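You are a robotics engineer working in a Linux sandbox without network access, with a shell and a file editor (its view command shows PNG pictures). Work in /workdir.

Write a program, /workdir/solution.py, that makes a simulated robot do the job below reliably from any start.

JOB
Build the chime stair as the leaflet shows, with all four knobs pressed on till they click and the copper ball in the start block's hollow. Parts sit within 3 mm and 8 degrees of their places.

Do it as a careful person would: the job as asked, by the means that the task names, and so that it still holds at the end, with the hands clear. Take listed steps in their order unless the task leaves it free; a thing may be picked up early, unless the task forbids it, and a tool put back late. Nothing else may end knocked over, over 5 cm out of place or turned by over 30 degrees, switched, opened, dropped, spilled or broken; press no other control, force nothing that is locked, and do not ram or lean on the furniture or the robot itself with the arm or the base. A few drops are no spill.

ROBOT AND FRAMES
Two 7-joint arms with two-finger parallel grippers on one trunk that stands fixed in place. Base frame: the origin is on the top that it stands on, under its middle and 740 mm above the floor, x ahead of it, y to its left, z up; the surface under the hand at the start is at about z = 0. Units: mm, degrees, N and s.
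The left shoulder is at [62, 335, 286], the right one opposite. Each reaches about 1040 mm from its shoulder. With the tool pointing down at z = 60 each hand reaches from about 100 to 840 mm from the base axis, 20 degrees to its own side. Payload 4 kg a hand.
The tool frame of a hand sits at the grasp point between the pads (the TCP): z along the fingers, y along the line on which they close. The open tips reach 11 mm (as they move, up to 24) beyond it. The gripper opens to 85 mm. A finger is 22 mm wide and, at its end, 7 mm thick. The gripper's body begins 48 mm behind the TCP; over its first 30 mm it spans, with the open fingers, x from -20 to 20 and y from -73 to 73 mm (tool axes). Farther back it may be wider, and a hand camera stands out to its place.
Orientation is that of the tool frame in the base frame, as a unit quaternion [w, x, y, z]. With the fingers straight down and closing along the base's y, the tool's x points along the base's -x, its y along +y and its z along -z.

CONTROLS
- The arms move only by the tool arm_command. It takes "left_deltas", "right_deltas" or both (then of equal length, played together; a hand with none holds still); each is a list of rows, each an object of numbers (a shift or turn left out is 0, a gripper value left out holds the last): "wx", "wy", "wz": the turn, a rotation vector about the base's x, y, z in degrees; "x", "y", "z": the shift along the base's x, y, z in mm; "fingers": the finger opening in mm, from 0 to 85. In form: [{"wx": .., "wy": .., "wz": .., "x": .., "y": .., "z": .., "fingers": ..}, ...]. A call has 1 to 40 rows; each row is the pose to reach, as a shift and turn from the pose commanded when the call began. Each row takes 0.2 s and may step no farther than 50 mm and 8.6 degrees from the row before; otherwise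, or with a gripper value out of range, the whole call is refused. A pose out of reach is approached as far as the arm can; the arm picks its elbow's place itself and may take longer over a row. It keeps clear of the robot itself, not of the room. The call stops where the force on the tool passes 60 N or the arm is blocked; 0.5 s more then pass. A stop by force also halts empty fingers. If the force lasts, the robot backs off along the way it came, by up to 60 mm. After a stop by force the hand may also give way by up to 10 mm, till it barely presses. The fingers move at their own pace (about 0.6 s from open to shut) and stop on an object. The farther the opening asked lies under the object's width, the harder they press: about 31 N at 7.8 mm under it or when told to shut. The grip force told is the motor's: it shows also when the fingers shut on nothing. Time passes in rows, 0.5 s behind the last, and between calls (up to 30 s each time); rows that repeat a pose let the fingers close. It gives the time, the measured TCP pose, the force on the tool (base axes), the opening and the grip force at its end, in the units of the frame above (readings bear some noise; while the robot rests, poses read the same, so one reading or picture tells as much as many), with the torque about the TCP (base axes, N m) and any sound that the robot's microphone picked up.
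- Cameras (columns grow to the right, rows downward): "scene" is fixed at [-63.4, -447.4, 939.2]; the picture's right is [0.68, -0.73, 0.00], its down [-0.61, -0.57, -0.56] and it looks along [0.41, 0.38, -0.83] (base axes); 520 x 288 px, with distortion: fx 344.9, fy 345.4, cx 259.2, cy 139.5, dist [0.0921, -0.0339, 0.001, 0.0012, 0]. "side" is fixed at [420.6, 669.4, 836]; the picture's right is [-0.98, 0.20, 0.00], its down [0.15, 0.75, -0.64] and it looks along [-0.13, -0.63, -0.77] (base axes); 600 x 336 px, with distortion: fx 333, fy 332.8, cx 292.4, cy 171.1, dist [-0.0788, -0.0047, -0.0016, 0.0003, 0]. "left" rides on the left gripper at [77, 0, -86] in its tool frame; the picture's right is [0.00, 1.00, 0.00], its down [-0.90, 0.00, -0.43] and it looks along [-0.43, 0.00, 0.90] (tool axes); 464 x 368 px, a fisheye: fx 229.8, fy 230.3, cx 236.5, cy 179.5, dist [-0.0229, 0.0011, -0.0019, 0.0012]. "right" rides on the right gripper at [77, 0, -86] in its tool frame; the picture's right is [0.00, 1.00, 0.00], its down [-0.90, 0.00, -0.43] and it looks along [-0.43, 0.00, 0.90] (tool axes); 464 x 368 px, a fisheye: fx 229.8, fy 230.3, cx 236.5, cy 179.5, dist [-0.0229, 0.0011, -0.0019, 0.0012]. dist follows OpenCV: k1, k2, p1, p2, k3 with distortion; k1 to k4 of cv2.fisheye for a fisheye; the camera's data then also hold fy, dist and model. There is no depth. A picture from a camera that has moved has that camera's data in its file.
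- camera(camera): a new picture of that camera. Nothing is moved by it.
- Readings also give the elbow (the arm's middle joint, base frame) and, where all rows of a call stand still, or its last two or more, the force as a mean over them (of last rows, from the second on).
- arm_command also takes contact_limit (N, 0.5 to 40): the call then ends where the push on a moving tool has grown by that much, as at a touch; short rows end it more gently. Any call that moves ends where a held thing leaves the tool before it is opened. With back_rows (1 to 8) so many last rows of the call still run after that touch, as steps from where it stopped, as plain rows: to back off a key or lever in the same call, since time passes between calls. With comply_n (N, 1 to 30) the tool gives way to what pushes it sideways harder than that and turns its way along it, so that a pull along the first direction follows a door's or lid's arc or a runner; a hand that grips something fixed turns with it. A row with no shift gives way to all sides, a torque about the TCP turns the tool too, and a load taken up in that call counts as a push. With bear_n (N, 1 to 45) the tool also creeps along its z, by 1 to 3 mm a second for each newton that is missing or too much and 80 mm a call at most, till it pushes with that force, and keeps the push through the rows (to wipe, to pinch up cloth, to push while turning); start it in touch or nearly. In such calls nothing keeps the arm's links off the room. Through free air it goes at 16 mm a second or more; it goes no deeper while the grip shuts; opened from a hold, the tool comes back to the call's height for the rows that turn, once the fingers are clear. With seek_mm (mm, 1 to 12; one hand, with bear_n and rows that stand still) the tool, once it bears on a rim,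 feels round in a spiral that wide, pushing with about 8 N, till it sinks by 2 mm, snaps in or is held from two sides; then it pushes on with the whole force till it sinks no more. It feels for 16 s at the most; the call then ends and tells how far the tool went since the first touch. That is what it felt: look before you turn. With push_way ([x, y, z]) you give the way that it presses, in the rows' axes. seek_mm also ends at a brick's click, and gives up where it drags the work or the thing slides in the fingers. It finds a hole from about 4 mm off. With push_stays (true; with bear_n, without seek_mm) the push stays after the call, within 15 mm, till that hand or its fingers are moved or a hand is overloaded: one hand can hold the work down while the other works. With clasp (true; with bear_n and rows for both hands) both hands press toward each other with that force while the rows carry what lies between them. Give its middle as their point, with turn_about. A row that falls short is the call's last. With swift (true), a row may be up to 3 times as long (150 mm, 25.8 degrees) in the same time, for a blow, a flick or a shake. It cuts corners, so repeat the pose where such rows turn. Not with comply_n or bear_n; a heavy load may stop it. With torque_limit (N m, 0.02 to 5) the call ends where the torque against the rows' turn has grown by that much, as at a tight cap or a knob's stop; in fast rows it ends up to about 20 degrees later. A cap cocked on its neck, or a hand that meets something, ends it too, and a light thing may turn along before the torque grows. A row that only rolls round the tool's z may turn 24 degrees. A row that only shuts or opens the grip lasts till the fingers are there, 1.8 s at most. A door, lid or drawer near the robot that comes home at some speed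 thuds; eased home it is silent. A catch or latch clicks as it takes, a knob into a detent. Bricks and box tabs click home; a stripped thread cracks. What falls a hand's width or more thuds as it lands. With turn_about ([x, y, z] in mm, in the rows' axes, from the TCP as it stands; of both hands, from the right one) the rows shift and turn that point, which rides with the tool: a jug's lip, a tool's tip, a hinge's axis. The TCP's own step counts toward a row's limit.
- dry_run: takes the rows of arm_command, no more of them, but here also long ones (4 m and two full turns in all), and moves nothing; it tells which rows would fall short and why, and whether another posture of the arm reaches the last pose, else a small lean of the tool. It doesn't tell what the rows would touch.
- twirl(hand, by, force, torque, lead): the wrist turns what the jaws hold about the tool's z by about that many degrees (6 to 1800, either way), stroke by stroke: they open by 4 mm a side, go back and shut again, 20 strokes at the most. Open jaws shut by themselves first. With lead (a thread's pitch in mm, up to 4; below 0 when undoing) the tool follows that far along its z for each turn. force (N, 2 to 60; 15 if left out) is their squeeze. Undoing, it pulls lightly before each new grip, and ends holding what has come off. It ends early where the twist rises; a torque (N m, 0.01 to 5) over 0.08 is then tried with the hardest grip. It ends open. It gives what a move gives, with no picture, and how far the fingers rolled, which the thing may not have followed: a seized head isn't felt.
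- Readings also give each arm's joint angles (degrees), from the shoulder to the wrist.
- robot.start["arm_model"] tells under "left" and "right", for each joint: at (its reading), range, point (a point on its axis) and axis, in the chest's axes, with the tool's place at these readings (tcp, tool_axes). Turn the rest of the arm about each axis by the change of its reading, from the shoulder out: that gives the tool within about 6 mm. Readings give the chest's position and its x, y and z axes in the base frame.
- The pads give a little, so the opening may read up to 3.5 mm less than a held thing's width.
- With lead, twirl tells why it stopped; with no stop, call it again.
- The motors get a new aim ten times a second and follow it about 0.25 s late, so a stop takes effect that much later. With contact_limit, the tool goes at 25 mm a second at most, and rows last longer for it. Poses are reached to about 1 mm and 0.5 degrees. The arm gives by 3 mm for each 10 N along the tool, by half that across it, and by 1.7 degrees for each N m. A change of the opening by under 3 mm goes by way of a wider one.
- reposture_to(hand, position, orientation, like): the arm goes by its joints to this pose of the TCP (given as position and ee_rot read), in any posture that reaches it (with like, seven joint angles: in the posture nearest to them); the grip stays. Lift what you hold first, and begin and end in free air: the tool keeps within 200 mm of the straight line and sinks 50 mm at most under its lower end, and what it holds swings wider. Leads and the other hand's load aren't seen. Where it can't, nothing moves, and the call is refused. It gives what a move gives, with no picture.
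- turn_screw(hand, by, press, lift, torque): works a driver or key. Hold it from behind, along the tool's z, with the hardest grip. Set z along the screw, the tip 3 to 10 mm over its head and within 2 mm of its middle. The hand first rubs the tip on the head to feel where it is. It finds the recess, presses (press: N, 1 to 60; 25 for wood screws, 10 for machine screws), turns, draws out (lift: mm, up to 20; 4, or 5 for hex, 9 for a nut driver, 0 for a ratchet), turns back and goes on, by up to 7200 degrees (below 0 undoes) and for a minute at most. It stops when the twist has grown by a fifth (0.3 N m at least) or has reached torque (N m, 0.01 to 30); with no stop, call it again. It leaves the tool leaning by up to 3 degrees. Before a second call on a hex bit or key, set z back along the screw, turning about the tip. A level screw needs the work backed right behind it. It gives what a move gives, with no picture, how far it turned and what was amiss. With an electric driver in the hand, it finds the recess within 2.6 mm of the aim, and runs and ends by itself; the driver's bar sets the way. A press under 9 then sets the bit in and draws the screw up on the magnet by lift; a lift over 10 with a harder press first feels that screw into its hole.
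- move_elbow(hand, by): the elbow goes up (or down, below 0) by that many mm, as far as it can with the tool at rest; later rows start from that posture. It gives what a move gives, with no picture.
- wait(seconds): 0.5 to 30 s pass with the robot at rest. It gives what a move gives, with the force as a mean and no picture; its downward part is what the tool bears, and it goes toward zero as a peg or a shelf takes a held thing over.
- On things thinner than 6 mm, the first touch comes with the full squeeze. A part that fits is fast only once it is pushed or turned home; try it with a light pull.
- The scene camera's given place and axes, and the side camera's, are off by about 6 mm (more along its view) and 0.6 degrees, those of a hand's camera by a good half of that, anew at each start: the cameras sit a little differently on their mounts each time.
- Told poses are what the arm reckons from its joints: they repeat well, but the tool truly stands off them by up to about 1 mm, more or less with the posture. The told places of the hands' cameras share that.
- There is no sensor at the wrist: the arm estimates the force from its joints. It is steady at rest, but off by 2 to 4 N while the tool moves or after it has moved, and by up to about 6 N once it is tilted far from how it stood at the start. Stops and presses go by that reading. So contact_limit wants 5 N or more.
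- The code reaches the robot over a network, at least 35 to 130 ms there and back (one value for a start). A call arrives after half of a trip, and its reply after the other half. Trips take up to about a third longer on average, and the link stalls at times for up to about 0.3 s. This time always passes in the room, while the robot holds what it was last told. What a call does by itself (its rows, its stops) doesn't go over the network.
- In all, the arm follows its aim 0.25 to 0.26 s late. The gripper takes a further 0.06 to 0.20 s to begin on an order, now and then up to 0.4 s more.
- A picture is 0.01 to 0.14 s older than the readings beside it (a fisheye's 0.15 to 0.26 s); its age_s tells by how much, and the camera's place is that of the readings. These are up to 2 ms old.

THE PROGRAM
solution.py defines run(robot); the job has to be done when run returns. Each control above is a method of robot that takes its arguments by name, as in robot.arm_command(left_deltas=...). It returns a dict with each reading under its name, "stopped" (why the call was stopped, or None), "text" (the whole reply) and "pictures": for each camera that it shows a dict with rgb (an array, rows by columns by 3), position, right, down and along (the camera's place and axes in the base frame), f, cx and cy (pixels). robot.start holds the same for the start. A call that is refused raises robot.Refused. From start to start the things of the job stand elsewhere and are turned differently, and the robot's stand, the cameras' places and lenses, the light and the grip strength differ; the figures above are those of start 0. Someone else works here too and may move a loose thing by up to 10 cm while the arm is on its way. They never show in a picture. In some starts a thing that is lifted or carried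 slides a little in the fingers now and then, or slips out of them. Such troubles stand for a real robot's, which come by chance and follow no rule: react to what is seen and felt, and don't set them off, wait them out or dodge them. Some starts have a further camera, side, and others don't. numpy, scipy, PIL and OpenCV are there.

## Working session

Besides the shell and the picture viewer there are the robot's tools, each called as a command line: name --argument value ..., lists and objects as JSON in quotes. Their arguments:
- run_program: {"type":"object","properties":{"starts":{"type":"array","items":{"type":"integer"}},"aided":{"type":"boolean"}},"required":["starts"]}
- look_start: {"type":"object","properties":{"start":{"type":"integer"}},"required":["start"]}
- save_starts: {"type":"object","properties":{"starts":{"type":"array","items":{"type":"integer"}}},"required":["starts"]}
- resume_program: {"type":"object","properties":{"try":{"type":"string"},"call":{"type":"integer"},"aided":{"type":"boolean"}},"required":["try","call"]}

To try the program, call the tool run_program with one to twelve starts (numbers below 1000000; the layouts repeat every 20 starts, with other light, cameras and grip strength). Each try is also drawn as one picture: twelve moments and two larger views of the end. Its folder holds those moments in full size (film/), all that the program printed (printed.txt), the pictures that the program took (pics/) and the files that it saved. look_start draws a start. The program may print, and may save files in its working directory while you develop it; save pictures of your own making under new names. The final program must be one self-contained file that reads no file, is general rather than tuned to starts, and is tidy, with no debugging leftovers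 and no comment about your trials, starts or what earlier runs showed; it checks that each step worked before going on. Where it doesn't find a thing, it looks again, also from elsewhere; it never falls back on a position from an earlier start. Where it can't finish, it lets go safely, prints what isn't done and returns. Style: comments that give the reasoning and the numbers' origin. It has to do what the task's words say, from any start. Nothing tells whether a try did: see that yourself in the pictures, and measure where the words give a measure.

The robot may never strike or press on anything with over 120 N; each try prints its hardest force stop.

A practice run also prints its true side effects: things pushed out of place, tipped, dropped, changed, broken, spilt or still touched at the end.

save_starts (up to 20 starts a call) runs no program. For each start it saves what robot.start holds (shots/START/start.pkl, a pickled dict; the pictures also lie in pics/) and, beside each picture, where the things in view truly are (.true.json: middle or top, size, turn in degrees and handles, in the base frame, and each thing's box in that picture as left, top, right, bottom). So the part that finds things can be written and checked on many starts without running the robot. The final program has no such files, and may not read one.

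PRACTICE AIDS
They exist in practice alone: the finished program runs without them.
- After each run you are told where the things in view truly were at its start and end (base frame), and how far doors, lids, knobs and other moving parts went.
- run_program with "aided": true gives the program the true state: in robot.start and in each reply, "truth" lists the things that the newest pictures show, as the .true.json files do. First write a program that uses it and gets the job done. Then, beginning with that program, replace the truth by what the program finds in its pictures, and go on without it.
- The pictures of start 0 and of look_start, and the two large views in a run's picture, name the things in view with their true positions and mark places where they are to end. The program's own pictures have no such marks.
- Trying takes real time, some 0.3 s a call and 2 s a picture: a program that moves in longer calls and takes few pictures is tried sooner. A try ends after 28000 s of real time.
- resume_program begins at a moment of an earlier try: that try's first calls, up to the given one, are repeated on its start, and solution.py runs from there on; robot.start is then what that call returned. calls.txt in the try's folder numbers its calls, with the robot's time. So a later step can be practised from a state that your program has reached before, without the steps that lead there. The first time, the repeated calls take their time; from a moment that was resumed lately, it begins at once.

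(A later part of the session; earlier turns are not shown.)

run_program --starts '[88,89,90,91,92,93,94,95,96,97,98,99]'

```text
start 88: the program ran to its end; ended at 1379 s after 761 calls; force stops 0; side effects: none; picture: runs/017_start88/film.png
truly, at the start (base frame, mm): chime stair base middle [219.0, 93.0, 11.0], turned -4.0 degrees; stepped stringer middle [359.0, 372.0, 42.0], turned -86.0 degrees; stepped stringer middle [413.0, 377.0, 42.0], turned -86.0 degrees; start block middle [303.0, -256.0, 57.0], turned 129.0 degrees; end box middle [190.0, -262.0, 29.0], turned -80.0 degrees; red chime bar middle [240.0, 338.0, 16.0], turned -86.0 degrees; orange chime bar middle [228.0, 487.0, 16.0], turned -86.0 degrees; yellow chime bar middle [247.0, 238.0, 16.0], turned -86.0 degrees; green chime bar middle [232.0, 438.0, 16.0], turned -86.0 degrees; blue chime bar middle [244.0, 288.0, 16.0], turned -86.0 degrees; purple chime bar middle [236.0, 388.0, 16.0], turned -86.0 degrees; sloping fence middle [365.0, -288.0, 46.0], turned -90.0 degrees; sloping fence middle [419.0, -288.0, 46.0], turned -90.0 degrees; push-on knob middle [395.0, -65.0, 7.0], turned 144.0 degrees; push-on knob middle [208.0, -360.0, 11.0], turned -57.0 degrees; push-on knob middle [253.0, -397.0, 11.0], turned 177.0 degrees
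truly, at the end (base frame, mm): chime stair base middle [219.0, 93.0, 11.0], turned -4.0 degrees; stepped stringer middle [221.0, 128.0, 54.0], turned -9.0 degrees; stepped stringer middle [217.0, 58.0, 54.0], turned 1.0 degrees; start block middle [113.0, 100.0, 69.0], turned -4.0 degrees; end box middle [325.0, 86.0, 41.0], turned -4.0 degrees; red chime bar middle [151.0, 98.0, 85.0], turned -3.0 degrees; orange chime bar middle [179.0, 97.0, 77.0], turned -3.0 degrees; yellow chime bar middle [205.0, 94.0, 69.0], turned -4.0 degrees; green chime bar middle [232.0, 93.0, 61.0], turned -4.0 degrees; blue chime bar middle [259.0, 90.0, 53.0], turned -3.0 degrees; purple chime bar middle [286.0, 89.0, 45.0], turned -2.0 degrees; copper ball middle [100.0, 102.0, 98.0], turned 165.0 degrees; sloping fence middle [217.0, 78.0, 80.0], turned -4.0 degrees; sloping fence middle [219.0, 109.0, 80.0], turned -4.0 degrees; push-on knob middle [318.0, 103.0, 65.0], turned -83.0 degrees; push-on knob middle [316.0, 71.0, 65.0], turned -103.0 degrees
The end box: it is not where it was.
The chime stair is built.

start 89: the program ran to its end; ended at 1292 s after 724 calls; force stops 0; side effects: none; picture: runs/017_start89/film.png
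truly, at the start (base frame, mm): chime stair base middle [228.0, 101.0, 11.0], turned 150.0 degrees; stepped stringer middle [421.0, 403.0, 42.0], turned -90.0 degrees; stepped stringer middle [475.0, 403.0, 42.0], turned -90.0 degrees; start block middle [283.0, -233.0, 57.0], turned 107.0 degrees; end box middle [468.0, -17.0, 25.0], turned -112.0 degrees; red chime bar middle [299.0, 377.0, 16.0], turned -90.0 degrees; orange chime bar middle [298.0, 527.0, 16.0], turned -90.0 degrees; yellow chime bar middle [299.0, 277.0, 16.0], turned -90.0 degrees; green chime bar middle [299.0, 477.0, 16.0], turned -90.0 degrees; blue chime bar middle [299.0, 327.0, 16.0], turned -90.0 degrees; purple chime bar middle [299.0, 427.0, 16.0], turned -90.0 degrees; copper ball middle [183.0, -77.0, 6.0], turned -5.0 degrees; sloping fence middle [427.0, -210.0, 46.0], turned -90.0 degrees; sloping fence middle [481.0, -210.0, 46.0], turned -90.0 degrees; push-on knob middle [385.0, -198.0, 11.0], turned -60.0 degrees; push-on knob middle [480.0, 149.0, 7.0], turned -48.0 degrees
truly, at the end (base frame, mm): chime stair base middle [228.0, 101.0, 11.0], turned 150.0 degrees; stepped stringer middle [210.0, 71.0, 54.0], turned 145.0 degrees; stepped stringer middle [246.0, 132.0, 54.0], turned 154.0 degrees; start block middle [320.0, 48.0, 69.0], turned 150.0 degrees; end box middle [137.0, 155.0, 41.0], turned 149.0 degrees; red chime bar middle [287.0, 67.0, 85.0], turned 149.0 degrees; orange chime bar middle [264.0, 81.0, 77.0], turned 149.0 degrees; yellow chime bar middle [240.0, 95.0, 69.0], turned 149.0 degrees; green chime bar middle [216.0, 109.0, 61.0], turned 149.0 degrees; blue chime bar middle [193.0, 122.0, 53.0], turned 149.0 degrees; purple chime bar middle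 [170.0, 135.0, 45.0], turned 149.0 degrees; copper ball middle [330.0, 41.0, 98.0], turned 44.0 degrees; sloping fence middle [237.0, 115.0, 80.0], turned 150.0 degrees; sloping fence middle [221.0, 88.0, 80.0], turned 150.0 degrees; push-on knob middle [152.0, 165.0, 65.0], turned -99.0 degrees; push-on knob middle [321.0, 66.0, 122.0], turned -28.0 degrees
The end box: it is not where it was.
The chime stair is built.

start 90: the program ran to its end; ended at 1385 s after 735 calls; force stops 0; side effects: none; picture: runs/017_start90/film.png
truly, at the start (base frame, mm): chime stair base middle [330.0, 197.0, 11.0], turned -94.0 degrees; stepped stringer middle [400.0, 537.0, 42.0], turned -82.0 degrees; stepped stringer middle [454.0, 544.0, 42.0], turned -82.0 degrees; start block middle [179.0, 31.0, 53.0], turned 175.0 degrees; end box middle [135.0, -241.0, 25.0], turned 49.0 degrees; red chime bar middle [283.0, 496.0, 16.0], turned -82.0 degrees; orange chime bar middle [263.0, 645.0, 16.0], turned -82.0 degrees; yellow chime bar middle [296.0, 397.0, 16.0], turned -82.0 degrees; green chime bar middle [270.0, 595.0, 16.0], turned -82.0 degrees; blue chime bar middle [289.0, 447.0, 16.0], turned -82.0 degrees; purple chime bar middle [276.0, 546.0, 16.0], turned -82.0 degrees; copper ball middle [212.0, 101.0, 6.0], turned 130.0 degrees; sloping fence middle [427.0, -110.0, 46.0], turned -90.0 degrees; sloping fence middle [481.0, -110.0, 46.0], turned -90.0 degrees; push-on knob middle [332.0, -243.0, 11.0], turned 2.0 degrees; push-on knob middle [490.0, 156.0, 7.0], turned 23.0 degrees
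truly, at the end (base frame, mm): chime stair base middle [330.0, 197.0, 11.0], turned -94.0 degrees; stepped stringer middle [295.0, 200.0, 54.0], turned -89.0 degrees; stepped stringer middle [366.0, 194.0, 54.0], turned -98.0 degrees; start block middle [337.0, 303.0, 69.0], turned -93.0 degrees; end box middle [323.0, 92.0, 41.0], turned -93.0 degrees; red chime bar middle [336.0, 264.0, 85.0], turned -94.0 degrees; orange chime bar middle [334.0, 238.0, 77.0], turned -94.0 degrees; yellow chime bar middle [331.0, 210.0, 69.0], turned -94.0 degrees; green chime bar middle [330.0, 183.0, 61.0], turned -94.0 degrees; blue chime bar middle [328.0, 156.0, 53.0], turned -94.0 degrees; purple chime bar middle [327.0, 130.0, 45.0], turned -94.0 degrees; copper ball middle [337.0, 314.0, 98.0], turned 84.0 degrees; sloping fence middle [315.0, 199.0, 80.0], turned -94.0 degrees; sloping fence middle [347.0, 197.0, 80.0], turned -94.0 degrees; push-on knob middle [340.0, 99.0, 65.0], turned 22.0 degrees; push-on knob middle [321.0, 296.0, 122.0], turned 39.0 degrees
The end box: it is not seated.
The end box: it lies otherwise than it seemed.
The chime stair is built.

start 91: the program ran to its end; ended at 1113 s after 638 calls; force stops 0; side effects: none; picture: runs/017_start91/film.png
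truly, at the start (base frame, mm): chime stair base middle [330.0, 191.0, 11.0], turned 180.0 degrees; stepped stringer middle [415.0, 516.0, 42.0], turned -93.0 degrees; stepped stringer middle [469.0, 514.0, 42.0], turned -93.0 degrees; start block middle [296.0, -133.0, 57.0], turned -13.0 degrees; end box middle [147.0, -224.0, 25.0], turned 52.0 degrees; red chime bar middle [292.0, 497.0, 16.0], turned -93.0 degrees; orange chime bar middle [299.0, 647.0, 16.0], turned -93.0 degrees; yellow chime bar middle [288.0, 397.0, 16.0], turned -93.0 degrees; green chime bar middle [297.0, 597.0, 16.0], turned -93.0 degrees; blue chime bar middle [290.0, 447.0, 16.0], turned -93.0 degrees; purple chime bar middle [295.0, 547.0, 16.0], turned -93.0 degrees; copper ball middle [335.0, 9.0, 10.0], turned -169.0 degrees; sloping fence middle [427.0, -110.0, 46.0], turned -90.0 degrees; sloping fence middle [481.0, -110.0, 46.0], turned -90.0 degrees; push-on knob middle [390.0, -25.0, 11.0], turned -105.0 degrees; push-on knob middle [178.0, -94.0, 7.0], turned -179.0 degrees
truly, at the end (base frame, mm): chime stair base middle [330.0, 191.0, 11.0], turned 180.0 degrees; stepped stringer middle [330.0, 156.0, 54.0], turned 175.0 degrees; stepped stringer middle [330.0, 227.0, 54.0], turned -176.0 degrees; start block middle [436.0, 190.0, 69.0], turned 180.0 degrees; end box middle [224.0, 192.0, 41.0], turned 180.0 degrees; red chime bar middle [398.0, 190.0, 85.0], turned 179.0 degrees; orange chime bar middle [371.0, 190.0, 77.0], turned 180.0 degrees; yellow chime bar middle [344.0, 191.0, 69.0], turned 180.0 degrees; green chime bar middle [317.0, 191.0, 61.0], turned -180.0 degrees; blue chime bar middle [290.0, 192.0, 53.0], turned 180.0 degrees; purple chime bar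 middle [263.0, 191.0, 45.0], turned -180.0 degrees; copper ball middle [450.0, 190.0, 98.0], turned 110.0 degrees; sloping fence middle [331.0, 207.0, 80.0], turned 180.0 degrees; sloping fence middle [331.0, 175.0, 80.0], turned 180.0 degrees; push-on knob middle [429.0, 206.0, 122.0], turned -85.0 degrees; push-on knob middle [232.0, 176.0, 65.0], turned 169.0 degrees
The knob: it is not where it was.
The chime stair is built.

start 92: the program ran to its end; ended at 1161 s after 643 calls; force stops 0; side effects: none; picture: runs/017_start92/film.png
truly, at the start (base frame, mm): chime stair base middle [329.0, 27.0, 11.0], turned -171.0 degrees; stepped stringer middle [427.0, 300.0, 42.0], turned -90.0 degrees; stepped stringer middle [481.0, 300.0, 42.0], turned -90.0 degrees; start block middle [363.0, -391.0, 57.0], turned -8.0 degrees; end box middle [281.0, -130.0, 25.0], turned -157.0 degrees; red chime bar middle [305.0, 275.0, 16.0], turned -90.0 degrees; orange chime bar middle [305.0, 425.0, 16.0], turned -90.0 degrees; yellow chime bar middle [305.0, 175.0, 16.0], turned -90.0 degrees; green chime bar middle [305.0, 375.0, 16.0], turned -90.0 degrees; blue chime bar middle [305.0, 225.0, 16.0], turned -90.0 degrees; purple chime bar middle [305.0, 325.0, 16.0], turned -90.0 degrees; copper ball middle [177.0, -162.0, 6.0], turned -140.0 degrees; sloping fence middle [427.0, -310.0, 46.0], turned -90.0 degrees; sloping fence middle [481.0, -310.0, 46.0], turned -90.0 degrees; push-on knob middle [247.0, -477.0, 7.0], turned 26.0 degrees; push-on knob middle [481.0, -135.0, 7.0], turned 48.0 degrees
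truly, at the end (base frame, mm): chime stair base middle [329.0, 27.0, 11.0], turned -171.0 degrees; stepped stringer middle [323.0, 62.0, 54.0], turned -166.0 degrees; stepped stringer middle [335.0, -8.0, 54.0], turned -175.0 degrees; start block middle [434.0, 45.0, 69.0], turned -170.0 degrees; end box middle [225.0, 10.0, 41.0], turned -171.0 degrees; red chime bar middle [396.0, 38.0, 85.0], turned -170.0 degrees; orange chime bar middle [370.0, 33.0, 77.0], turned -170.0 degrees; yellow chime bar middle [343.0, 29.0, 69.0], turned -170.0 degrees; green chime bar middle [316.0, 25.0, 61.0], turned -170.0 degrees; blue chime bar middle [289.0, 20.0, 53.0], turned -170.0 degrees; purple chime bar middle [263.0, 15.0, 45.0], turned -170.0 degrees; copper ball middle [446.0, 47.0, 98.0], turned -50.0 degrees; sloping fence middle [333.0, 12.0, 80.0], turned -171.0 degrees; sloping fence middle [327.0, 43.0, 80.0], turned -170.0 degrees; push-on knob middle [235.0, -5.0, 65.0], turned -134.0 degrees; push-on knob middle [423.0, 59.0, 122.0], turned 78.0 degrees
The chime stair is built.

start 93: the program ran to its end; ended at 1204 s after 701 calls; force stops 0; side effects: none; picture: runs/017_start93/film.png
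truly, at the start (base frame, mm): chime stair base middle [231.0, 19.0, 11.0], turned 1.0 degrees; stepped stringer middle [408.0, 316.0, 42.0], turned -86.0 degrees; stepped stringer middle [462.0, 320.0, 42.0], turned -86.0 degrees; start block middle [165.0, -441.0, 53.0], turned 97.0 degrees; end box middle [328.0, -327.0, 29.0], turned 123.0 degrees; red chime bar middle [288.0, 283.0, 16.0], turned -86.0 degrees; orange chime bar middle [278.0, 433.0, 16.0], turned -86.0 degrees; yellow chime bar middle [294.0, 183.0, 16.0], turned -86.0 degrees; green chime bar middle [281.0, 383.0, 16.0], turned -86.0 degrees; blue chime bar middle [291.0, 233.0, 16.0], turned -86.0 degrees; purple chime bar middle [284.0, 333.0, 16.0], turned -86.0 degrees; copper ball middle [383.0, -405.0, 10.0], turned -109.0 degrees; sloping fence middle [427.0, -310.0, 46.0], turned -90.0 degrees; sloping fence middle [481.0, -310.0, 46.0], turned -90.0 degrees; push-on knob middle [616.0, -315.0, 7.0], turned 122.0 degrees; push-on knob middle [362.0, -542.0, 7.0], turned 139.0 degrees
truly, at the end (base frame, mm): chime stair base middle [231.0, 19.0, 11.0], turned 1.0 degrees; stepped stringer middle [231.0, -16.0, 54.0], turned 6.0 degrees; stepped stringer middle [230.0, 54.0, 54.0], turned -4.0 degrees; start block middle [124.0, 18.0, 69.0], turned 1.0 degrees; end box middle [337.0, 21.0, 41.0], turned 1.0 degrees; red chime bar middle [163.0, 18.0, 85.0], turned 2.0 degrees; orange chime bar middle [190.0, 18.0, 77.0], turned 1.0 degrees; yellow chime bar middle [217.0, 18.0, 69.0], turned 1.0 degrees; green chime bar middle [244.0, 19.0, 61.0], turned 2.0 degrees; blue chime bar middle [271.0, 20.0, 53.0], turned 1.0 degrees; purple chime bar middle [298.0, 20.0, 45.0],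 turned 2.0 degrees; sloping fence middle [230.0, 3.0, 80.0], turned 1.0 degrees; sloping fence middle [230.0, 35.0, 80.0], turned 1.0 degrees; push-on knob middle [133.0, 2.0, 122.0], turned -159.0 degrees; push-on knob middle [132.0, 34.0, 122.0], turned -120.0 degrees; push-on knob middle [329.0, 37.0, 65.0], turned 79.0 degrees
The chime stair is built.

start 94: the program ran to its end; ended at 1315 s after 700 calls; force stops 0; side effects: none; picture: runs/017_start94/film.png
truly, at the start (base frame, mm): chime stair base middle [279.0, -31.0, 11.0], turned -178.0 degrees; stepped stringer middle [395.0, 294.0, 42.0], turned -80.0 degrees; stepped stringer middle [449.0, 303.0, 42.0], turned -80.0 degrees; start block middle [176.0, -201.0, 53.0], turned -38.0 degrees; end box middle [203.0, -528.0, 25.0], turned -124.0 degrees; red chime bar middle [279.0, 249.0, 16.0], turned -80.0 degrees; orange chime bar middle [254.0, 397.0, 16.0], turned -80.0 degrees; yellow chime bar middle [296.0, 150.0, 16.0], turned -80.0 degrees; green chime bar middle [262.0, 347.0, 16.0], turned -80.0 degrees; blue chime bar middle [288.0, 200.0, 16.0], turned -80.0 degrees; purple chime bar middle [271.0, 298.0, 16.0], turned -80.0 degrees; copper ball middle [460.0, -73.0, 6.0], turned 162.0 degrees; sloping fence middle [427.0, -360.0, 46.0], turned -90.0 degrees; sloping fence middle [481.0, -360.0, 46.0], turned -90.0 degrees; push-on knob middle [313.0, -337.0, 11.0], turned 57.0 degrees; push-on knob middle [176.0, -284.0, 7.0], turned 107.0 degrees
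truly, at the end (base frame, mm): chime stair base middle [279.0, -31.0, 11.0], turned -178.0 degrees; stepped stringer middle [277.0, 4.0, 54.0], turned -173.0 degrees; stepped stringer middle [280.0, -66.0, 54.0], turned 177.0 degrees; start block middle [385.0, -27.0, 69.0], turned -178.0 degrees; end box middle [173.0, -35.0, 41.0], turned -178.0 degrees; red chime bar middle [346.0, -29.0, 85.0], turned -178.0 degrees; orange chime bar middle [319.0, -30.0, 77.0], turned -177.0 degrees; yellow chime bar middle [292.0, -31.0, 69.0], turned -177.0 degrees; green chime bar middle [265.0, -33.0, 61.0], turned -177.0 degrees; blue chime bar middle [238.0, -32.0, 53.0], turned -177.0 degrees; purple chime bar middle [212.0, -34.0, 45.0], turned -177.0 degrees; copper ball middle [398.0, -26.0, 98.0], turned -157.0 degrees; sloping fence middle [279.0, -15.0, 80.0], turned -178.0 degrees; sloping fence middle [281.0, -47.0, 80.0], turned -178.0 degrees; push-on knob middle [377.0, -11.0, 122.0], turned 97.0 degrees; push-on knob middle [378.0, -43.0, 122.0], turned 118.0 degrees
The chime stair is built.

start 95: the program ran to its end; ended at 1310 s after 710 calls; force stops 0; side effects: none; picture: runs/017_start95/film.png
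truly, at the start (base frame, mm): chime stair base middle [231.0, 109.0, 11.0], turned -17.0 degrees; stepped stringer middle [407.0, 409.0, 42.0], turned -87.0 degrees; stepped stringer middle [461.0, 412.0, 42.0], turned -87.0 degrees; start block middle [446.0, 10.0, 53.0], turned -37.0 degrees; end box middle [178.0, -155.0, 25.0], turned 94.0 degrees; red chime bar middle [287.0, 379.0, 16.0], turned -87.0 degrees; orange chime bar middle [280.0, 528.0, 16.0], turned -87.0 degrees; yellow chime bar middle [291.0, 279.0, 16.0], turned -87.0 degrees; green chime bar middle [282.0, 479.0, 16.0], turned -87.0 degrees; blue chime bar middle [289.0, 329.0, 16.0], turned -87.0 degrees; purple chime bar middle [284.0, 429.0, 16.0], turned -87.0 degrees; copper ball middle [397.0, -90.0, 10.0], turned -140.0 degrees; sloping fence middle [427.0, -210.0, 46.0], turned -90.0 degrees; sloping fence middle [481.0, -210.0, 46.0], turned -90.0 degrees; push-on knob middle [191.0, -39.0, 7.0], turned 152.0 degrees; push-on knob middle [303.0, -329.0, 11.0], turned 129.0 degrees
truly, at the end (base frame, mm): chime stair base middle [231.0, 109.0, 11.0], turned -17.0 degrees; stepped stringer middle [221.0, 75.0, 54.0], turned -12.0 degrees; stepped stringer middle [241.0, 142.0, 54.0], turned -22.0 degrees; start block middle [129.0, 139.0, 69.0], turned -17.0 degrees; end box middle [332.0, 78.0, 41.0], turned -17.0 degrees; red chime bar middle [167.0, 129.0, 85.0], turned -17.0 degrees; orange chime bar middle [193.0, 121.0, 77.0], turned -17.0 degrees; yellow chime bar middle [217.0, 112.0, 69.0], turned -16.0 degrees; green chime bar middle [243.0, 104.0, 61.0], turned -17.0 degrees; blue chime bar middle [270.0, 97.0, 53.0], turned -17.0 degrees; purple chime bar middle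 [296.0, 89.0, 45.0], turned -17.0 degrees; sloping fence middle [226.0, 93.0, 80.0], turned -17.0 degrees; sloping fence middle [235.0, 124.0, 80.0], turned -17.0 degrees; push-on knob middle [132.0, 122.0, 122.0], turned 170.0 degrees; push-on knob middle [320.0, 65.0, 65.0], turned 96.0 degrees; push-on knob middle [329.0, 96.0, 65.0], turned 54.0 degrees
The red bar: it slipped out of the fingers.
The chime stair is built.

start 96: the program ran to its end; ended at 1095 s after 637 calls; force stops 0; side effects: none; picture: runs/017_start96/film.png
truly, at the start (base frame, mm): chime stair base middle [240.0, 99.0, 11.0], turned 174.0 degrees; stepped stringer middle [401.0, 390.0, 42.0], turned -85.0 degrees; stepped stringer middle [455.0, 394.0, 42.0], turned -85.0 degrees; start block middle [639.0, -176.0, 53.0], turned -32.0 degrees; end box middle [353.0, -280.0, 29.0], turned 10.0 degrees; red chime bar middle [281.0, 355.0, 16.0], turned -85.0 degrees; orange chime bar middle [269.0, 505.0, 16.0], turned -85.0 degrees; yellow chime bar middle [290.0, 255.0, 16.0], turned -85.0 degrees; green chime bar middle [273.0, 455.0, 16.0], turned -85.0 degrees; blue chime bar middle [286.0, 305.0, 16.0], turned -85.0 degrees; purple chime bar middle [277.0, 405.0, 16.0], turned -85.0 degrees; copper ball middle [300.0, -237.0, 10.0], turned 32.0 degrees; sloping fence middle [427.0, -210.0, 46.0], turned -90.0 degrees; sloping fence middle [481.0, -210.0, 46.0], turned -90.0 degrees; push-on knob middle [179.0, -96.0, 7.0], turned -178.0 degrees; push-on knob middle [432.0, -82.0, 11.0], turned -96.0 degrees
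truly, at the end (base frame, mm): chime stair base middle [240.0, 99.0, 11.0], turned 174.0 degrees; stepped stringer middle [243.0, 134.0, 54.0], turned 179.0 degrees; stepped stringer middle [237.0, 63.0, 54.0], turned 169.0 degrees; start block middle [346.0, 88.0, 69.0], turned 175.0 degrees; end box middle [135.0, 109.0, 41.0], turned 174.0 degrees; red chime bar middle [308.0, 91.0, 85.0], turned 175.0 degrees; orange chime bar middle [280.0, 94.0, 77.0], turned 175.0 degrees; yellow chime bar middle [253.0, 97.0, 69.0], turned 175.0 degrees; green chime bar middle [227.0, 100.0, 61.0], turned 175.0 degrees; blue chime bar middle [200.0, 103.0, 53.0], turned 175.0 degrees; purple chime bar middle [173.0, 105.0, 45.0], turned 175.0 degrees; copper ball middle [358.0, 88.0, 98.0], turned -173.0 degrees; sloping fence middle [243.0, 114.0, 80.0], turned 174.0 degrees; sloping fence middle [240.0, 83.0, 80.0], turned 174.0 degrees; push-on knob middle [340.0, 105.0, 122.0], turned -138.0 degrees; push-on knob middle [142.0, 92.0, 65.0], turned -102.0 degrees
The chime stair is built.

start 97: the program ran to its end; ended at 1202 s after 666 calls; force stops 0; side effects: none; picture: runs/017_start97/film.png
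truly, at the start (base frame, mm): chime stair base middle [362.0, -118.0, 11.0], turned 149.0 degrees; stepped stringer middle [414.0, 217.0, 42.0], turned -87.0 degrees; stepped stringer middle [468.0, 220.0, 42.0], turned -87.0 degrees; start block middle [305.0, -338.0, 57.0], turned -64.0 degrees; end box middle [637.0, -360.0, 25.0], turned -83.0 degrees; red chime bar middle [294.0, 185.0, 16.0], turned -87.0 degrees; orange chime bar middle [285.0, 334.0, 16.0], turned -87.0 degrees; yellow chime bar middle [300.0, 85.0, 16.0], turned -87.0 degrees; green chime bar middle [288.0, 285.0, 16.0], turned -87.0 degrees; blue chime bar middle [297.0, 135.0, 16.0], turned -87.0 degrees; purple chime bar middle [291.0, 235.0, 16.0], turned -87.0 degrees; copper ball middle [211.0, -582.0, 6.0], turned 170.0 degrees; sloping fence middle [427.0, -410.0, 46.0], turned -90.0 degrees; sloping fence middle [481.0, -410.0, 46.0], turned -90.0 degrees; push-on knob middle [175.0, -395.0, 7.0], turned -4.0 degrees; push-on knob middle [298.0, -443.0, 11.0], turned -46.0 degrees
truly, at the end (base frame, mm): chime stair base middle [362.0, -118.0, 11.0], turned 149.0 degrees; stepped stringer middle [380.0, -88.0, 54.0], turned 154.0 degrees; stepped stringer middle [344.0, -148.0, 54.0], turned 144.0 degrees; start block middle [453.0, -172.0, 69.0], turned 149.0 degrees; red chime bar middle [421.0, -153.0, 85.0], turned 149.0 degrees; orange chime bar middle [396.0, -139.0, 77.0], turned 149.0 degrees; yellow chime bar middle [374.0, -126.0, 69.0], turned 149.0 degrees; green chime bar middle [351.0, -112.0, 61.0], turned 149.0 degrees; blue chime bar middle [327.0, -98.0, 53.0], turned 150.0 degrees; purple chime bar middle [304.0, -84.0, 45.0], turned 150.0 degrees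; copper ball middle [464.0, -178.0, 98.0], turned -161.0 degrees; sloping fence middle [355.0, -132.0, 80.0], turned 149.0 degrees; sloping fence middle [371.0, -104.0, 80.0], turned 149.0 degrees; push-on knob middle [438.0, -182.0, 122.0], turned 5.0 degrees; push-on knob middle [270.0, -81.0, 65.0], turned 64.0 degrees; push-on knob middle [455.0, -154.0, 122.0], turned -147.0 degrees
The chime stair is built.

start 98: the program ran to its end; ended at 1186 s after 668 calls; force stops 0; side effects: none; picture: runs/017_start98/film.png
truly, at the start (base frame, mm): chime stair base middle [306.0, 50.0, 11.0], turned -26.0 degrees; stepped stringer middle [361.0, 350.0, 42.0], turned -89.0 degrees; stepped stringer middle [415.0, 351.0, 42.0], turned -89.0 degrees; start block middle [130.0, -206.0, 53.0], turned 130.0 degrees; end box middle [346.0, -317.0, 29.0], turned -125.0 degrees; red chime bar middle [239.0, 323.0, 16.0], turned -89.0 degrees; orange chime bar middle [237.0, 473.0, 16.0], turned -89.0 degrees; yellow chime bar middle [240.0, 223.0, 16.0], turned -89.0 degrees; green chime bar middle [237.0, 423.0, 16.0], turned -89.0 degrees; blue chime bar middle [240.0, 273.0, 16.0], turned -89.0 degrees; purple chime bar middle [238.0, 373.0, 16.0], turned -89.0 degrees; copper ball middle [394.0, -254.0, 10.0], turned 101.0 degrees; sloping fence middle [310.0, -213.0, 46.0], turned 0.0 degrees; sloping fence middle [310.0, -159.0, 46.0], turned 0.0 degrees; push-on knob middle [381.0, -105.0, 7.0], turned -99.0 degrees; push-on knob middle [470.0, -243.0, 7.0], turned 120.0 degrees
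truly, at the end (base frame, mm): chime stair base middle [306.0, 50.0, 11.0], turned -26.0 degrees; stepped stringer middle [291.0, 18.0, 54.0], turned -21.0 degrees; stepped stringer middle [322.0, 81.0, 54.0], turned -31.0 degrees; start block middle [211.0, 97.0, 69.0], turned -26.0 degrees; end box middle [401.0, 3.0, 41.0], turned -26.0 degrees; red chime bar middle [247.0, 80.0, 85.0], turned -26.0 degrees; orange chime bar middle [270.0, 68.0, 77.0], turned -26.0 degrees; yellow chime bar middle [295.0, 56.0, 69.0], turned -26.0 degrees; green chime bar middle [319.0, 44.0, 61.0], turned -26.0 degrees; blue chime bar middle [343.0, 32.0, 53.0], turned -26.0 degrees; purple chime bar middle [368.0, 20.0, 45.0], turned -26.0 degrees; sloping fence middle [299.0, 36.0, 80.0], turned -26.0 degrees; sloping fence middle [313.0, 65.0, 80.0], turned -26.0 degrees; push-on knob middle [225.0, 108.0, 122.0], turned -115.0 degrees; push-on knob middle [211.0, 79.0, 122.0], turned -54.0 degrees; fence parts tray middle [310.0, -275.0, 37.0], turned 0.0 degrees
The chime stair is built.

start 99: the program ran to its end; ended at 1150 s after 665 calls; force stops 0; side effects: none; picture: runs/017_start99/film.png
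truly, at the start (base frame, mm): chime stair base middle [341.0, -110.0, 11.0], turned -91.0 degrees; stepped stringer middle [402.0, 243.0, 42.0], turned -83.0 degrees; stepped stringer middle [456.0, 249.0, 42.0], turned -83.0 degrees; start block middle [164.0, -68.0, 53.0], turned -43.0 degrees; end box middle [189.0, -183.0, 25.0], turned -108.0 degrees; red chime bar middle [284.0, 204.0, 16.0], turned -83.0 degrees; orange chime bar middle [267.0, 353.0, 16.0], turned -83.0 degrees; yellow chime bar middle [295.0, 105.0, 16.0], turned -83.0 degrees; green chime bar middle [273.0, 303.0, 16.0], turned -83.0 degrees; blue chime bar middle [290.0, 154.0, 16.0], turned -83.0 degrees; purple chime bar middle [278.0, 254.0, 16.0], turned -83.0 degrees; copper ball middle [261.0, -598.0, 6.0], turned 68.0 degrees; sloping fence middle [427.0, -410.0, 46.0], turned -90.0 degrees; sloping fence middle [481.0, -410.0, 46.0], turned -90.0 degrees; push-on knob middle [257.0, -526.0, 11.0], turned -21.0 degrees; push-on knob middle [454.0, -241.0, 7.0], turned -86.0 degrees
truly, at the end (base frame, mm): chime stair base middle [341.0, -110.0, 11.0], turned -91.0 degrees; stepped stringer middle [306.0, -110.0, 54.0], turned -86.0 degrees; stepped stringer middle [376.0, -111.0, 54.0], turned -96.0 degrees; start block middle [343.0, -4.0, 69.0], turned -91.0 degrees; end box middle [339.0, -216.0, 41.0], turned -91.0 degrees; red chime bar middle [342.0, -43.0, 85.0], turned -90.0 degrees; orange chime bar middle [341.0, -69.0, 77.0], turned -90.0 degrees; yellow chime bar middle [342.0, -97.0, 69.0], turned -90.0 degrees; green chime bar middle [341.0, -124.0, 61.0], turned -90.0 degrees; blue chime bar middle [341.0, -152.0, 53.0], turned -90.0 degrees; purple chime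 bar middle [340.0, -178.0, 45.0], turned -90.0 degrees; copper ball middle [342.0, 8.0, 98.0], turned -144.0 degrees; sloping fence middle [357.0, -110.0, 80.0], turned -91.0 degrees; sloping fence middle [325.0, -109.0, 80.0], turned -91.0 degrees; push-on knob middle [355.0, -208.0, 65.0], turned 38.0 degrees; push-on knob middle [358.0, -12.0, 122.0], turned -66.0 degrees
The knob: it is not where it was.
The chime stair is built.
```

```bash
cd /workdir; cp -r src dev/src_v9; python3 dev/brief.py -q 017 | cut -c1-330
```

```text
017_start88  cal0.99 cal0.99
   4 green L(detour) s.86 s.86 R s.91 s.86 w.69/.81 w.66/.85 D-0.8 F-0.1 w.69/i.88
   6 orange L(detour) s.87 s.82 R s.91 s.9 w.75/.74 w.78/.94 D0.5 F0.1 w.75/i.89
   7 red L(detour) s.89 s.84 R s.91 s.9 w.85/.85 w.81/.96 D-0.4 F-0.1 w.84/i.88
   9 end R(detour) s.77 s.77 R s.75 s.12 !end box it is not where it was! R s.77 s.75 w.83/.76 w.65/.77 D0.7 w.73/i.71
   14 knob R s.8 s.72 w.74/.35 w.74/.36<SLID 1.2,-0.3,-22.3 r-0.0> D-2.0 w.72/.45 <snap> D-0.3
   16 knob R(detour) s.72 s.8 R s.8 s.8 w.66/.45 w.63/.5 <snap> D-0.7 w.78/i.0 w.81/i.78 w.82/i.86 w.8/i.86 w.8/i.87 w.81/i.87 w.84/i.57 w.81/i.0 w.82/i.75 w.82/i.87 w.82/i.85 w.83/i.75 w.83/i.75 w.82/i.0 w.82/i.0 w.63/i.81 w.63/i.78 w.63/i.62 w.62/i.72 END 1379/2064
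017_start89  cal0.99 cal0.99
   1 string L s.79 s.81 w.74/.76 w.73/.77 D4.9 w.73/.77 D0.1 w.7/i.68
   7 red L s.91 s.85 w.79/.7 w.83/.85 D3.2 w.82/.89 D3.3 w.84/.87 D3.5 w.85/.84 D-0.1 F-0.2 w.77/i.85
   9 end R s.8 s.11 !end box it is not where it was! L(detour) s.71 s.68 R s.75 s.73 w.68/.69 w.71/.75 D1.2 w.65/i.63
   16 knob R s.8 s.8 w.68/.6 w.62/.5 <snap> D-0.7 w.7/i.75 w.69/i.79 w.69/i.79 w.69/i.79 w.71/i.61 w.74/i.5 w.7/i.83 w.71/i.57 w.7/i.75 w.69/i.84 w.69/i.83 w.71/i.55 w.71/i.65 w.7/i.0 w.71/i.33 w.74/i.72 w.74/i.79 END 1292/1930
017_start90  cal0.99 cal0.99
   9 end L s.75 s.71 w.72/.75 w.71/.78 D1.1 w.59/i.71 w.62/i.78 !end box it is not seated! L s.74 s.76 ! lies otherwise than it seemed! L(detour) s.74 s.79 L s.76 s.7 w.83/.65 w.78/.81 D1.7 w.56/i.66 w.64/i.82
   16 knob R s.69 s.75 w.7/.65 w.69/.65 <snap> D0.8 w.73/i.75 w.72/i.79 w.72/i.79 w.72/i.79 w.73/i.66 w.77/i.55 w.75/i.86 w.76/i.65 w.75/i.69 w.74/i.85 w.74/i.88 w.75/i.7 w.76/i.75 w.76/i.68 w.76/i.62 END 1385/2036
017_start91  cal0.99 cal0.99
   9 end L(detour) s.74 s.72 R s.77 s.71 w.83/.88 w.78/.87 D1.2 w.77/i.7
   10 ball R s.75 s.72 w.67/.57 w.65/.56<SLID -0.4,0.0,-4.5 r0.0> D-2.3 w.65/i.69
   14 knob R s.8 s.0 !knob it is not where it was! R s.8 s.8 w.7/.63 w.71/.45 <snap> D-0.5
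   16 knob L s.8 s.8 w.72/.58 w.71/.42 <snap> D-0.6 w.73/i.65 w.73/i.74 w.74/i.74 w.76/i.81 w.73/i.81 w.73/i.85 w.75/i.82 w.76/i.71 w.75/i.75 w.76/i.83 w.76/i.83 w.76/i.8 w.76/i.72 w.76/i.8 w.76/i.75 END 1113/1777
017_start92  cal0.99 cal0.99
   8 start R s.69 s.66 w.76/.77<SLID 1.8,-0.4,-19.8 r0.3> w.67/.61<SLID 1.6,-0.3,-19.5 r1.3> D5.7 w.67/.67<SLID 2.3,-0.3,-19.9 r-0.3> D0.1 w.74/i.61
   14 knob R(detour) s.8 s.8 R s.8 s.0 w.61/.61 w.62/.58 <snap> D0.6
   16 knob R s.7 s.53 w.67/.65 w.63/.6 <snap> D-0.2 w.63/i.59 w.63/i.68 w.63/i.76 w.62/i.8 w.65/i.65 w.71/i.78 w.68/i.78 w.69/i.58 w.67/i.75 w.69/i.57 w.7/i.62 w.68/i.72 w.69/i.75 w.69/i.0 w.68/i.75 w.7/i.78 END 1160/1815
017_start93  cal0.98 cal0.99
   8 start R(detour) s.64 s.53 R s.76 s.78 w.74/.85 w.66/.6 D5.3 w.64/.6 D6.7 w.63/.61 D6.5 w.66/.58 D1.1 w.67/i.6
   15 knob R(detour) s.8 s.8 R s.8 s.8 w.69/.3 w.65/.5 <snap> D-0.5
   16 knob R s.68 s.71 w.74/.46 w.7/.48 <snap> D-0.8 w.74/i.15 w.76/i.67 w.76/i.85 w.76/i.88 w.76/i.86 w.78/i.79 w.8/i.68 w.78/i.0 w.78/i.75 w.77/i.79 w.8/i.62 w.78/i.8 w.78/i.8 w.78/i.0 w.78/i.0 w.66/i.78 w.6/i.78 w.65/i.57 w.65/i.78 END 1204/1974
017_start94  cal0.99 cal0.99
   9 end R(detour) s.75 s.67 L s.71 s.67 w.79/.72 w.67/.78 D1.1 w.75/i.71
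   14 knob R(detour) s.8 s.8 R s.8 s.8 w.66/.65 w.68/.6 <snap> D-0.1
   16 knob R(detour) s.8 s.8 R s.8 s.75 w.73/.65 w.76/.65 <snap> D-0.9 w.68/i.62 w.68/i.73 w.68/i.77 w.67/i.8 w.7/i.58 w.74/i.79 w.69/i.83 w.68/i.39 w.69/i.69 w.7/i.6 w.71/i.57 w.69/i.72 w.69/i.72 w.69/i.0 w.69/i.0 w.76/i.83 w.76/i.75 w.76/i.62 END 1315/1990
017_start95  cal0.99 cal0.99
   7 red L(detour) s.89 s.89 L s.91 s.87 <LEFT TOOL> ! it slipped out of the fingers! R s.87 s.78 w.7/.71 w.68/.75 D-0.1 F-0.7 w.68/i.7
   10 ball R s.75 s.72 w.71/.57<SLID -0.1,0.1,-2.6 r0.0> w.72/.63 D0.4 w.67/i.75
   11 fence R s.9 s.85 w.58/.97 w.5 E.15 E.22 E.1 E.09/.91 D0.6 F0.3 w.6/i.83
   12 fence R s.9 s.88 w.59/.96<SLID -1.8,-0.5,-0.4 r-0.1> w.58/.97<SLID -1.7,-0.5,-0.5 r0.1> D0.1 F0.5 w.62/i.88
   16 knob R s.8 s.8 w.72/.45 w.71/.65 <snap> D-0.5 w.76/i.36 w.78/i.78 w.77/i.8 w.77/i.88 w.77/i.85 w.79/i.79 w.83/i.57 w.81/i.0 w.82/i.72 w.83/i.8 w.83/i.87 w.84/i.78 w.85/i.78 w.84/i.0 w.84/i.0 w.69/i.78 w.6/i.81 w.66/i.48 w.66/i.7 END 1310/1977
017_start96  cal0.99 cal0.99
   16 knob R s.8 s.8 w.72/.65 w.74/.35 <snap> D-0.8 w.66/i.65 w.66/i.67 w.67/i.71 w.66/i.78 w.68/i.47 w.71/i.55 w.72/i.81 w.72/i.61 w.7/i.72 w.74/i.62 w.69/i.88 w.71/i.78 w.71/i.75 w.71/i.8 w.72/i.56 END 1095/1799
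017_start97  cal0.99 cal0.99
   10 ball R s.75 s.75 w.59/.56<SLID -0.4,-0.2,-4.8 r0.0> w.53/.61 D-0.1 w.6/i.75
   14 knob R(detour) s.8 s.8 R s.8 s.75 w.64/.55 w.65/.65 <snap> D0.5
   16 knob R s.8 s.75 w.75/.67 w.73/.63 <snap> D-1.0 w.67/i.55 w.67/i.7 w.67/i.73 w.65/i.81 w.69/i.42 w.71/i.78 w.68/i.74 w.67/i.12 w.66/i.66 w.67/i.65 w.66/i.7 w.66/i.65 w.65/i.75 w.66/i.7 w.66/i.0 w.81/i.73 w.8/i.78 END 1202/1889
017_start98  cal0.99 cal0.99
   7 red L s.89 s.86 w.82/.81 w.87/.79 D3.7 w.87/.9 D0.3 F-0.6 w.84/i.87
   8 start L(detour) s.67 s.61 L s.69 s.68 w.76/.83 w.8/.86 D1.3 w.62/i.78
   15 knob R s.8 s.8 w.74/.3<SLID -0.0,-0.1,1.8 r0.0> w.73/.42 <snap> D0.1
   16 knob R s.78 s.65 w.71/.59 w.7/.43<SLID -0.7,0.0,-2.0 r0.0> <snap> D-1.7 w.73/i.0 w.75/i.7 w.76/i.86 w.74/i.87 w.75/i.86 w.78/i.76 w.79/i.52 w.77/i.0 w.77/i.72 w.78/i.83 w.77/i.86 w.79/i.75 w.79/i.72 w.78/i.0 w.79/i.0 w.67/i.75 w.63/i.85 w.64/i.65 w.64/i.66 END 1186/1915
017_start99  cal0.99 cal0.99
   14 knob R s.8 s.0 !knob it is not where it was! s.8 R s.8 s.8 w.72/.38 w.75/.55 <snap> D-0.5
   16 knob R s.8 s.8 w.7/.63 w.7/.44<SLID -0.0,0.1,1.6 r0.0> <snap> D2.1 w.69/i.63 w.7/i.69 w.7/i.71 w.68/i.8 w.7/i.68 w.75/i.65 w.74/i.82 w.73/i.0 w.73/i.75 w.75/i.64 w.76/i.59 w.73/i.78 w.74/i.72 w.73/i.0 w.74/i.0 w.66/i.79 w.67/i.59 w.67/i.52 END 1150/1842
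```

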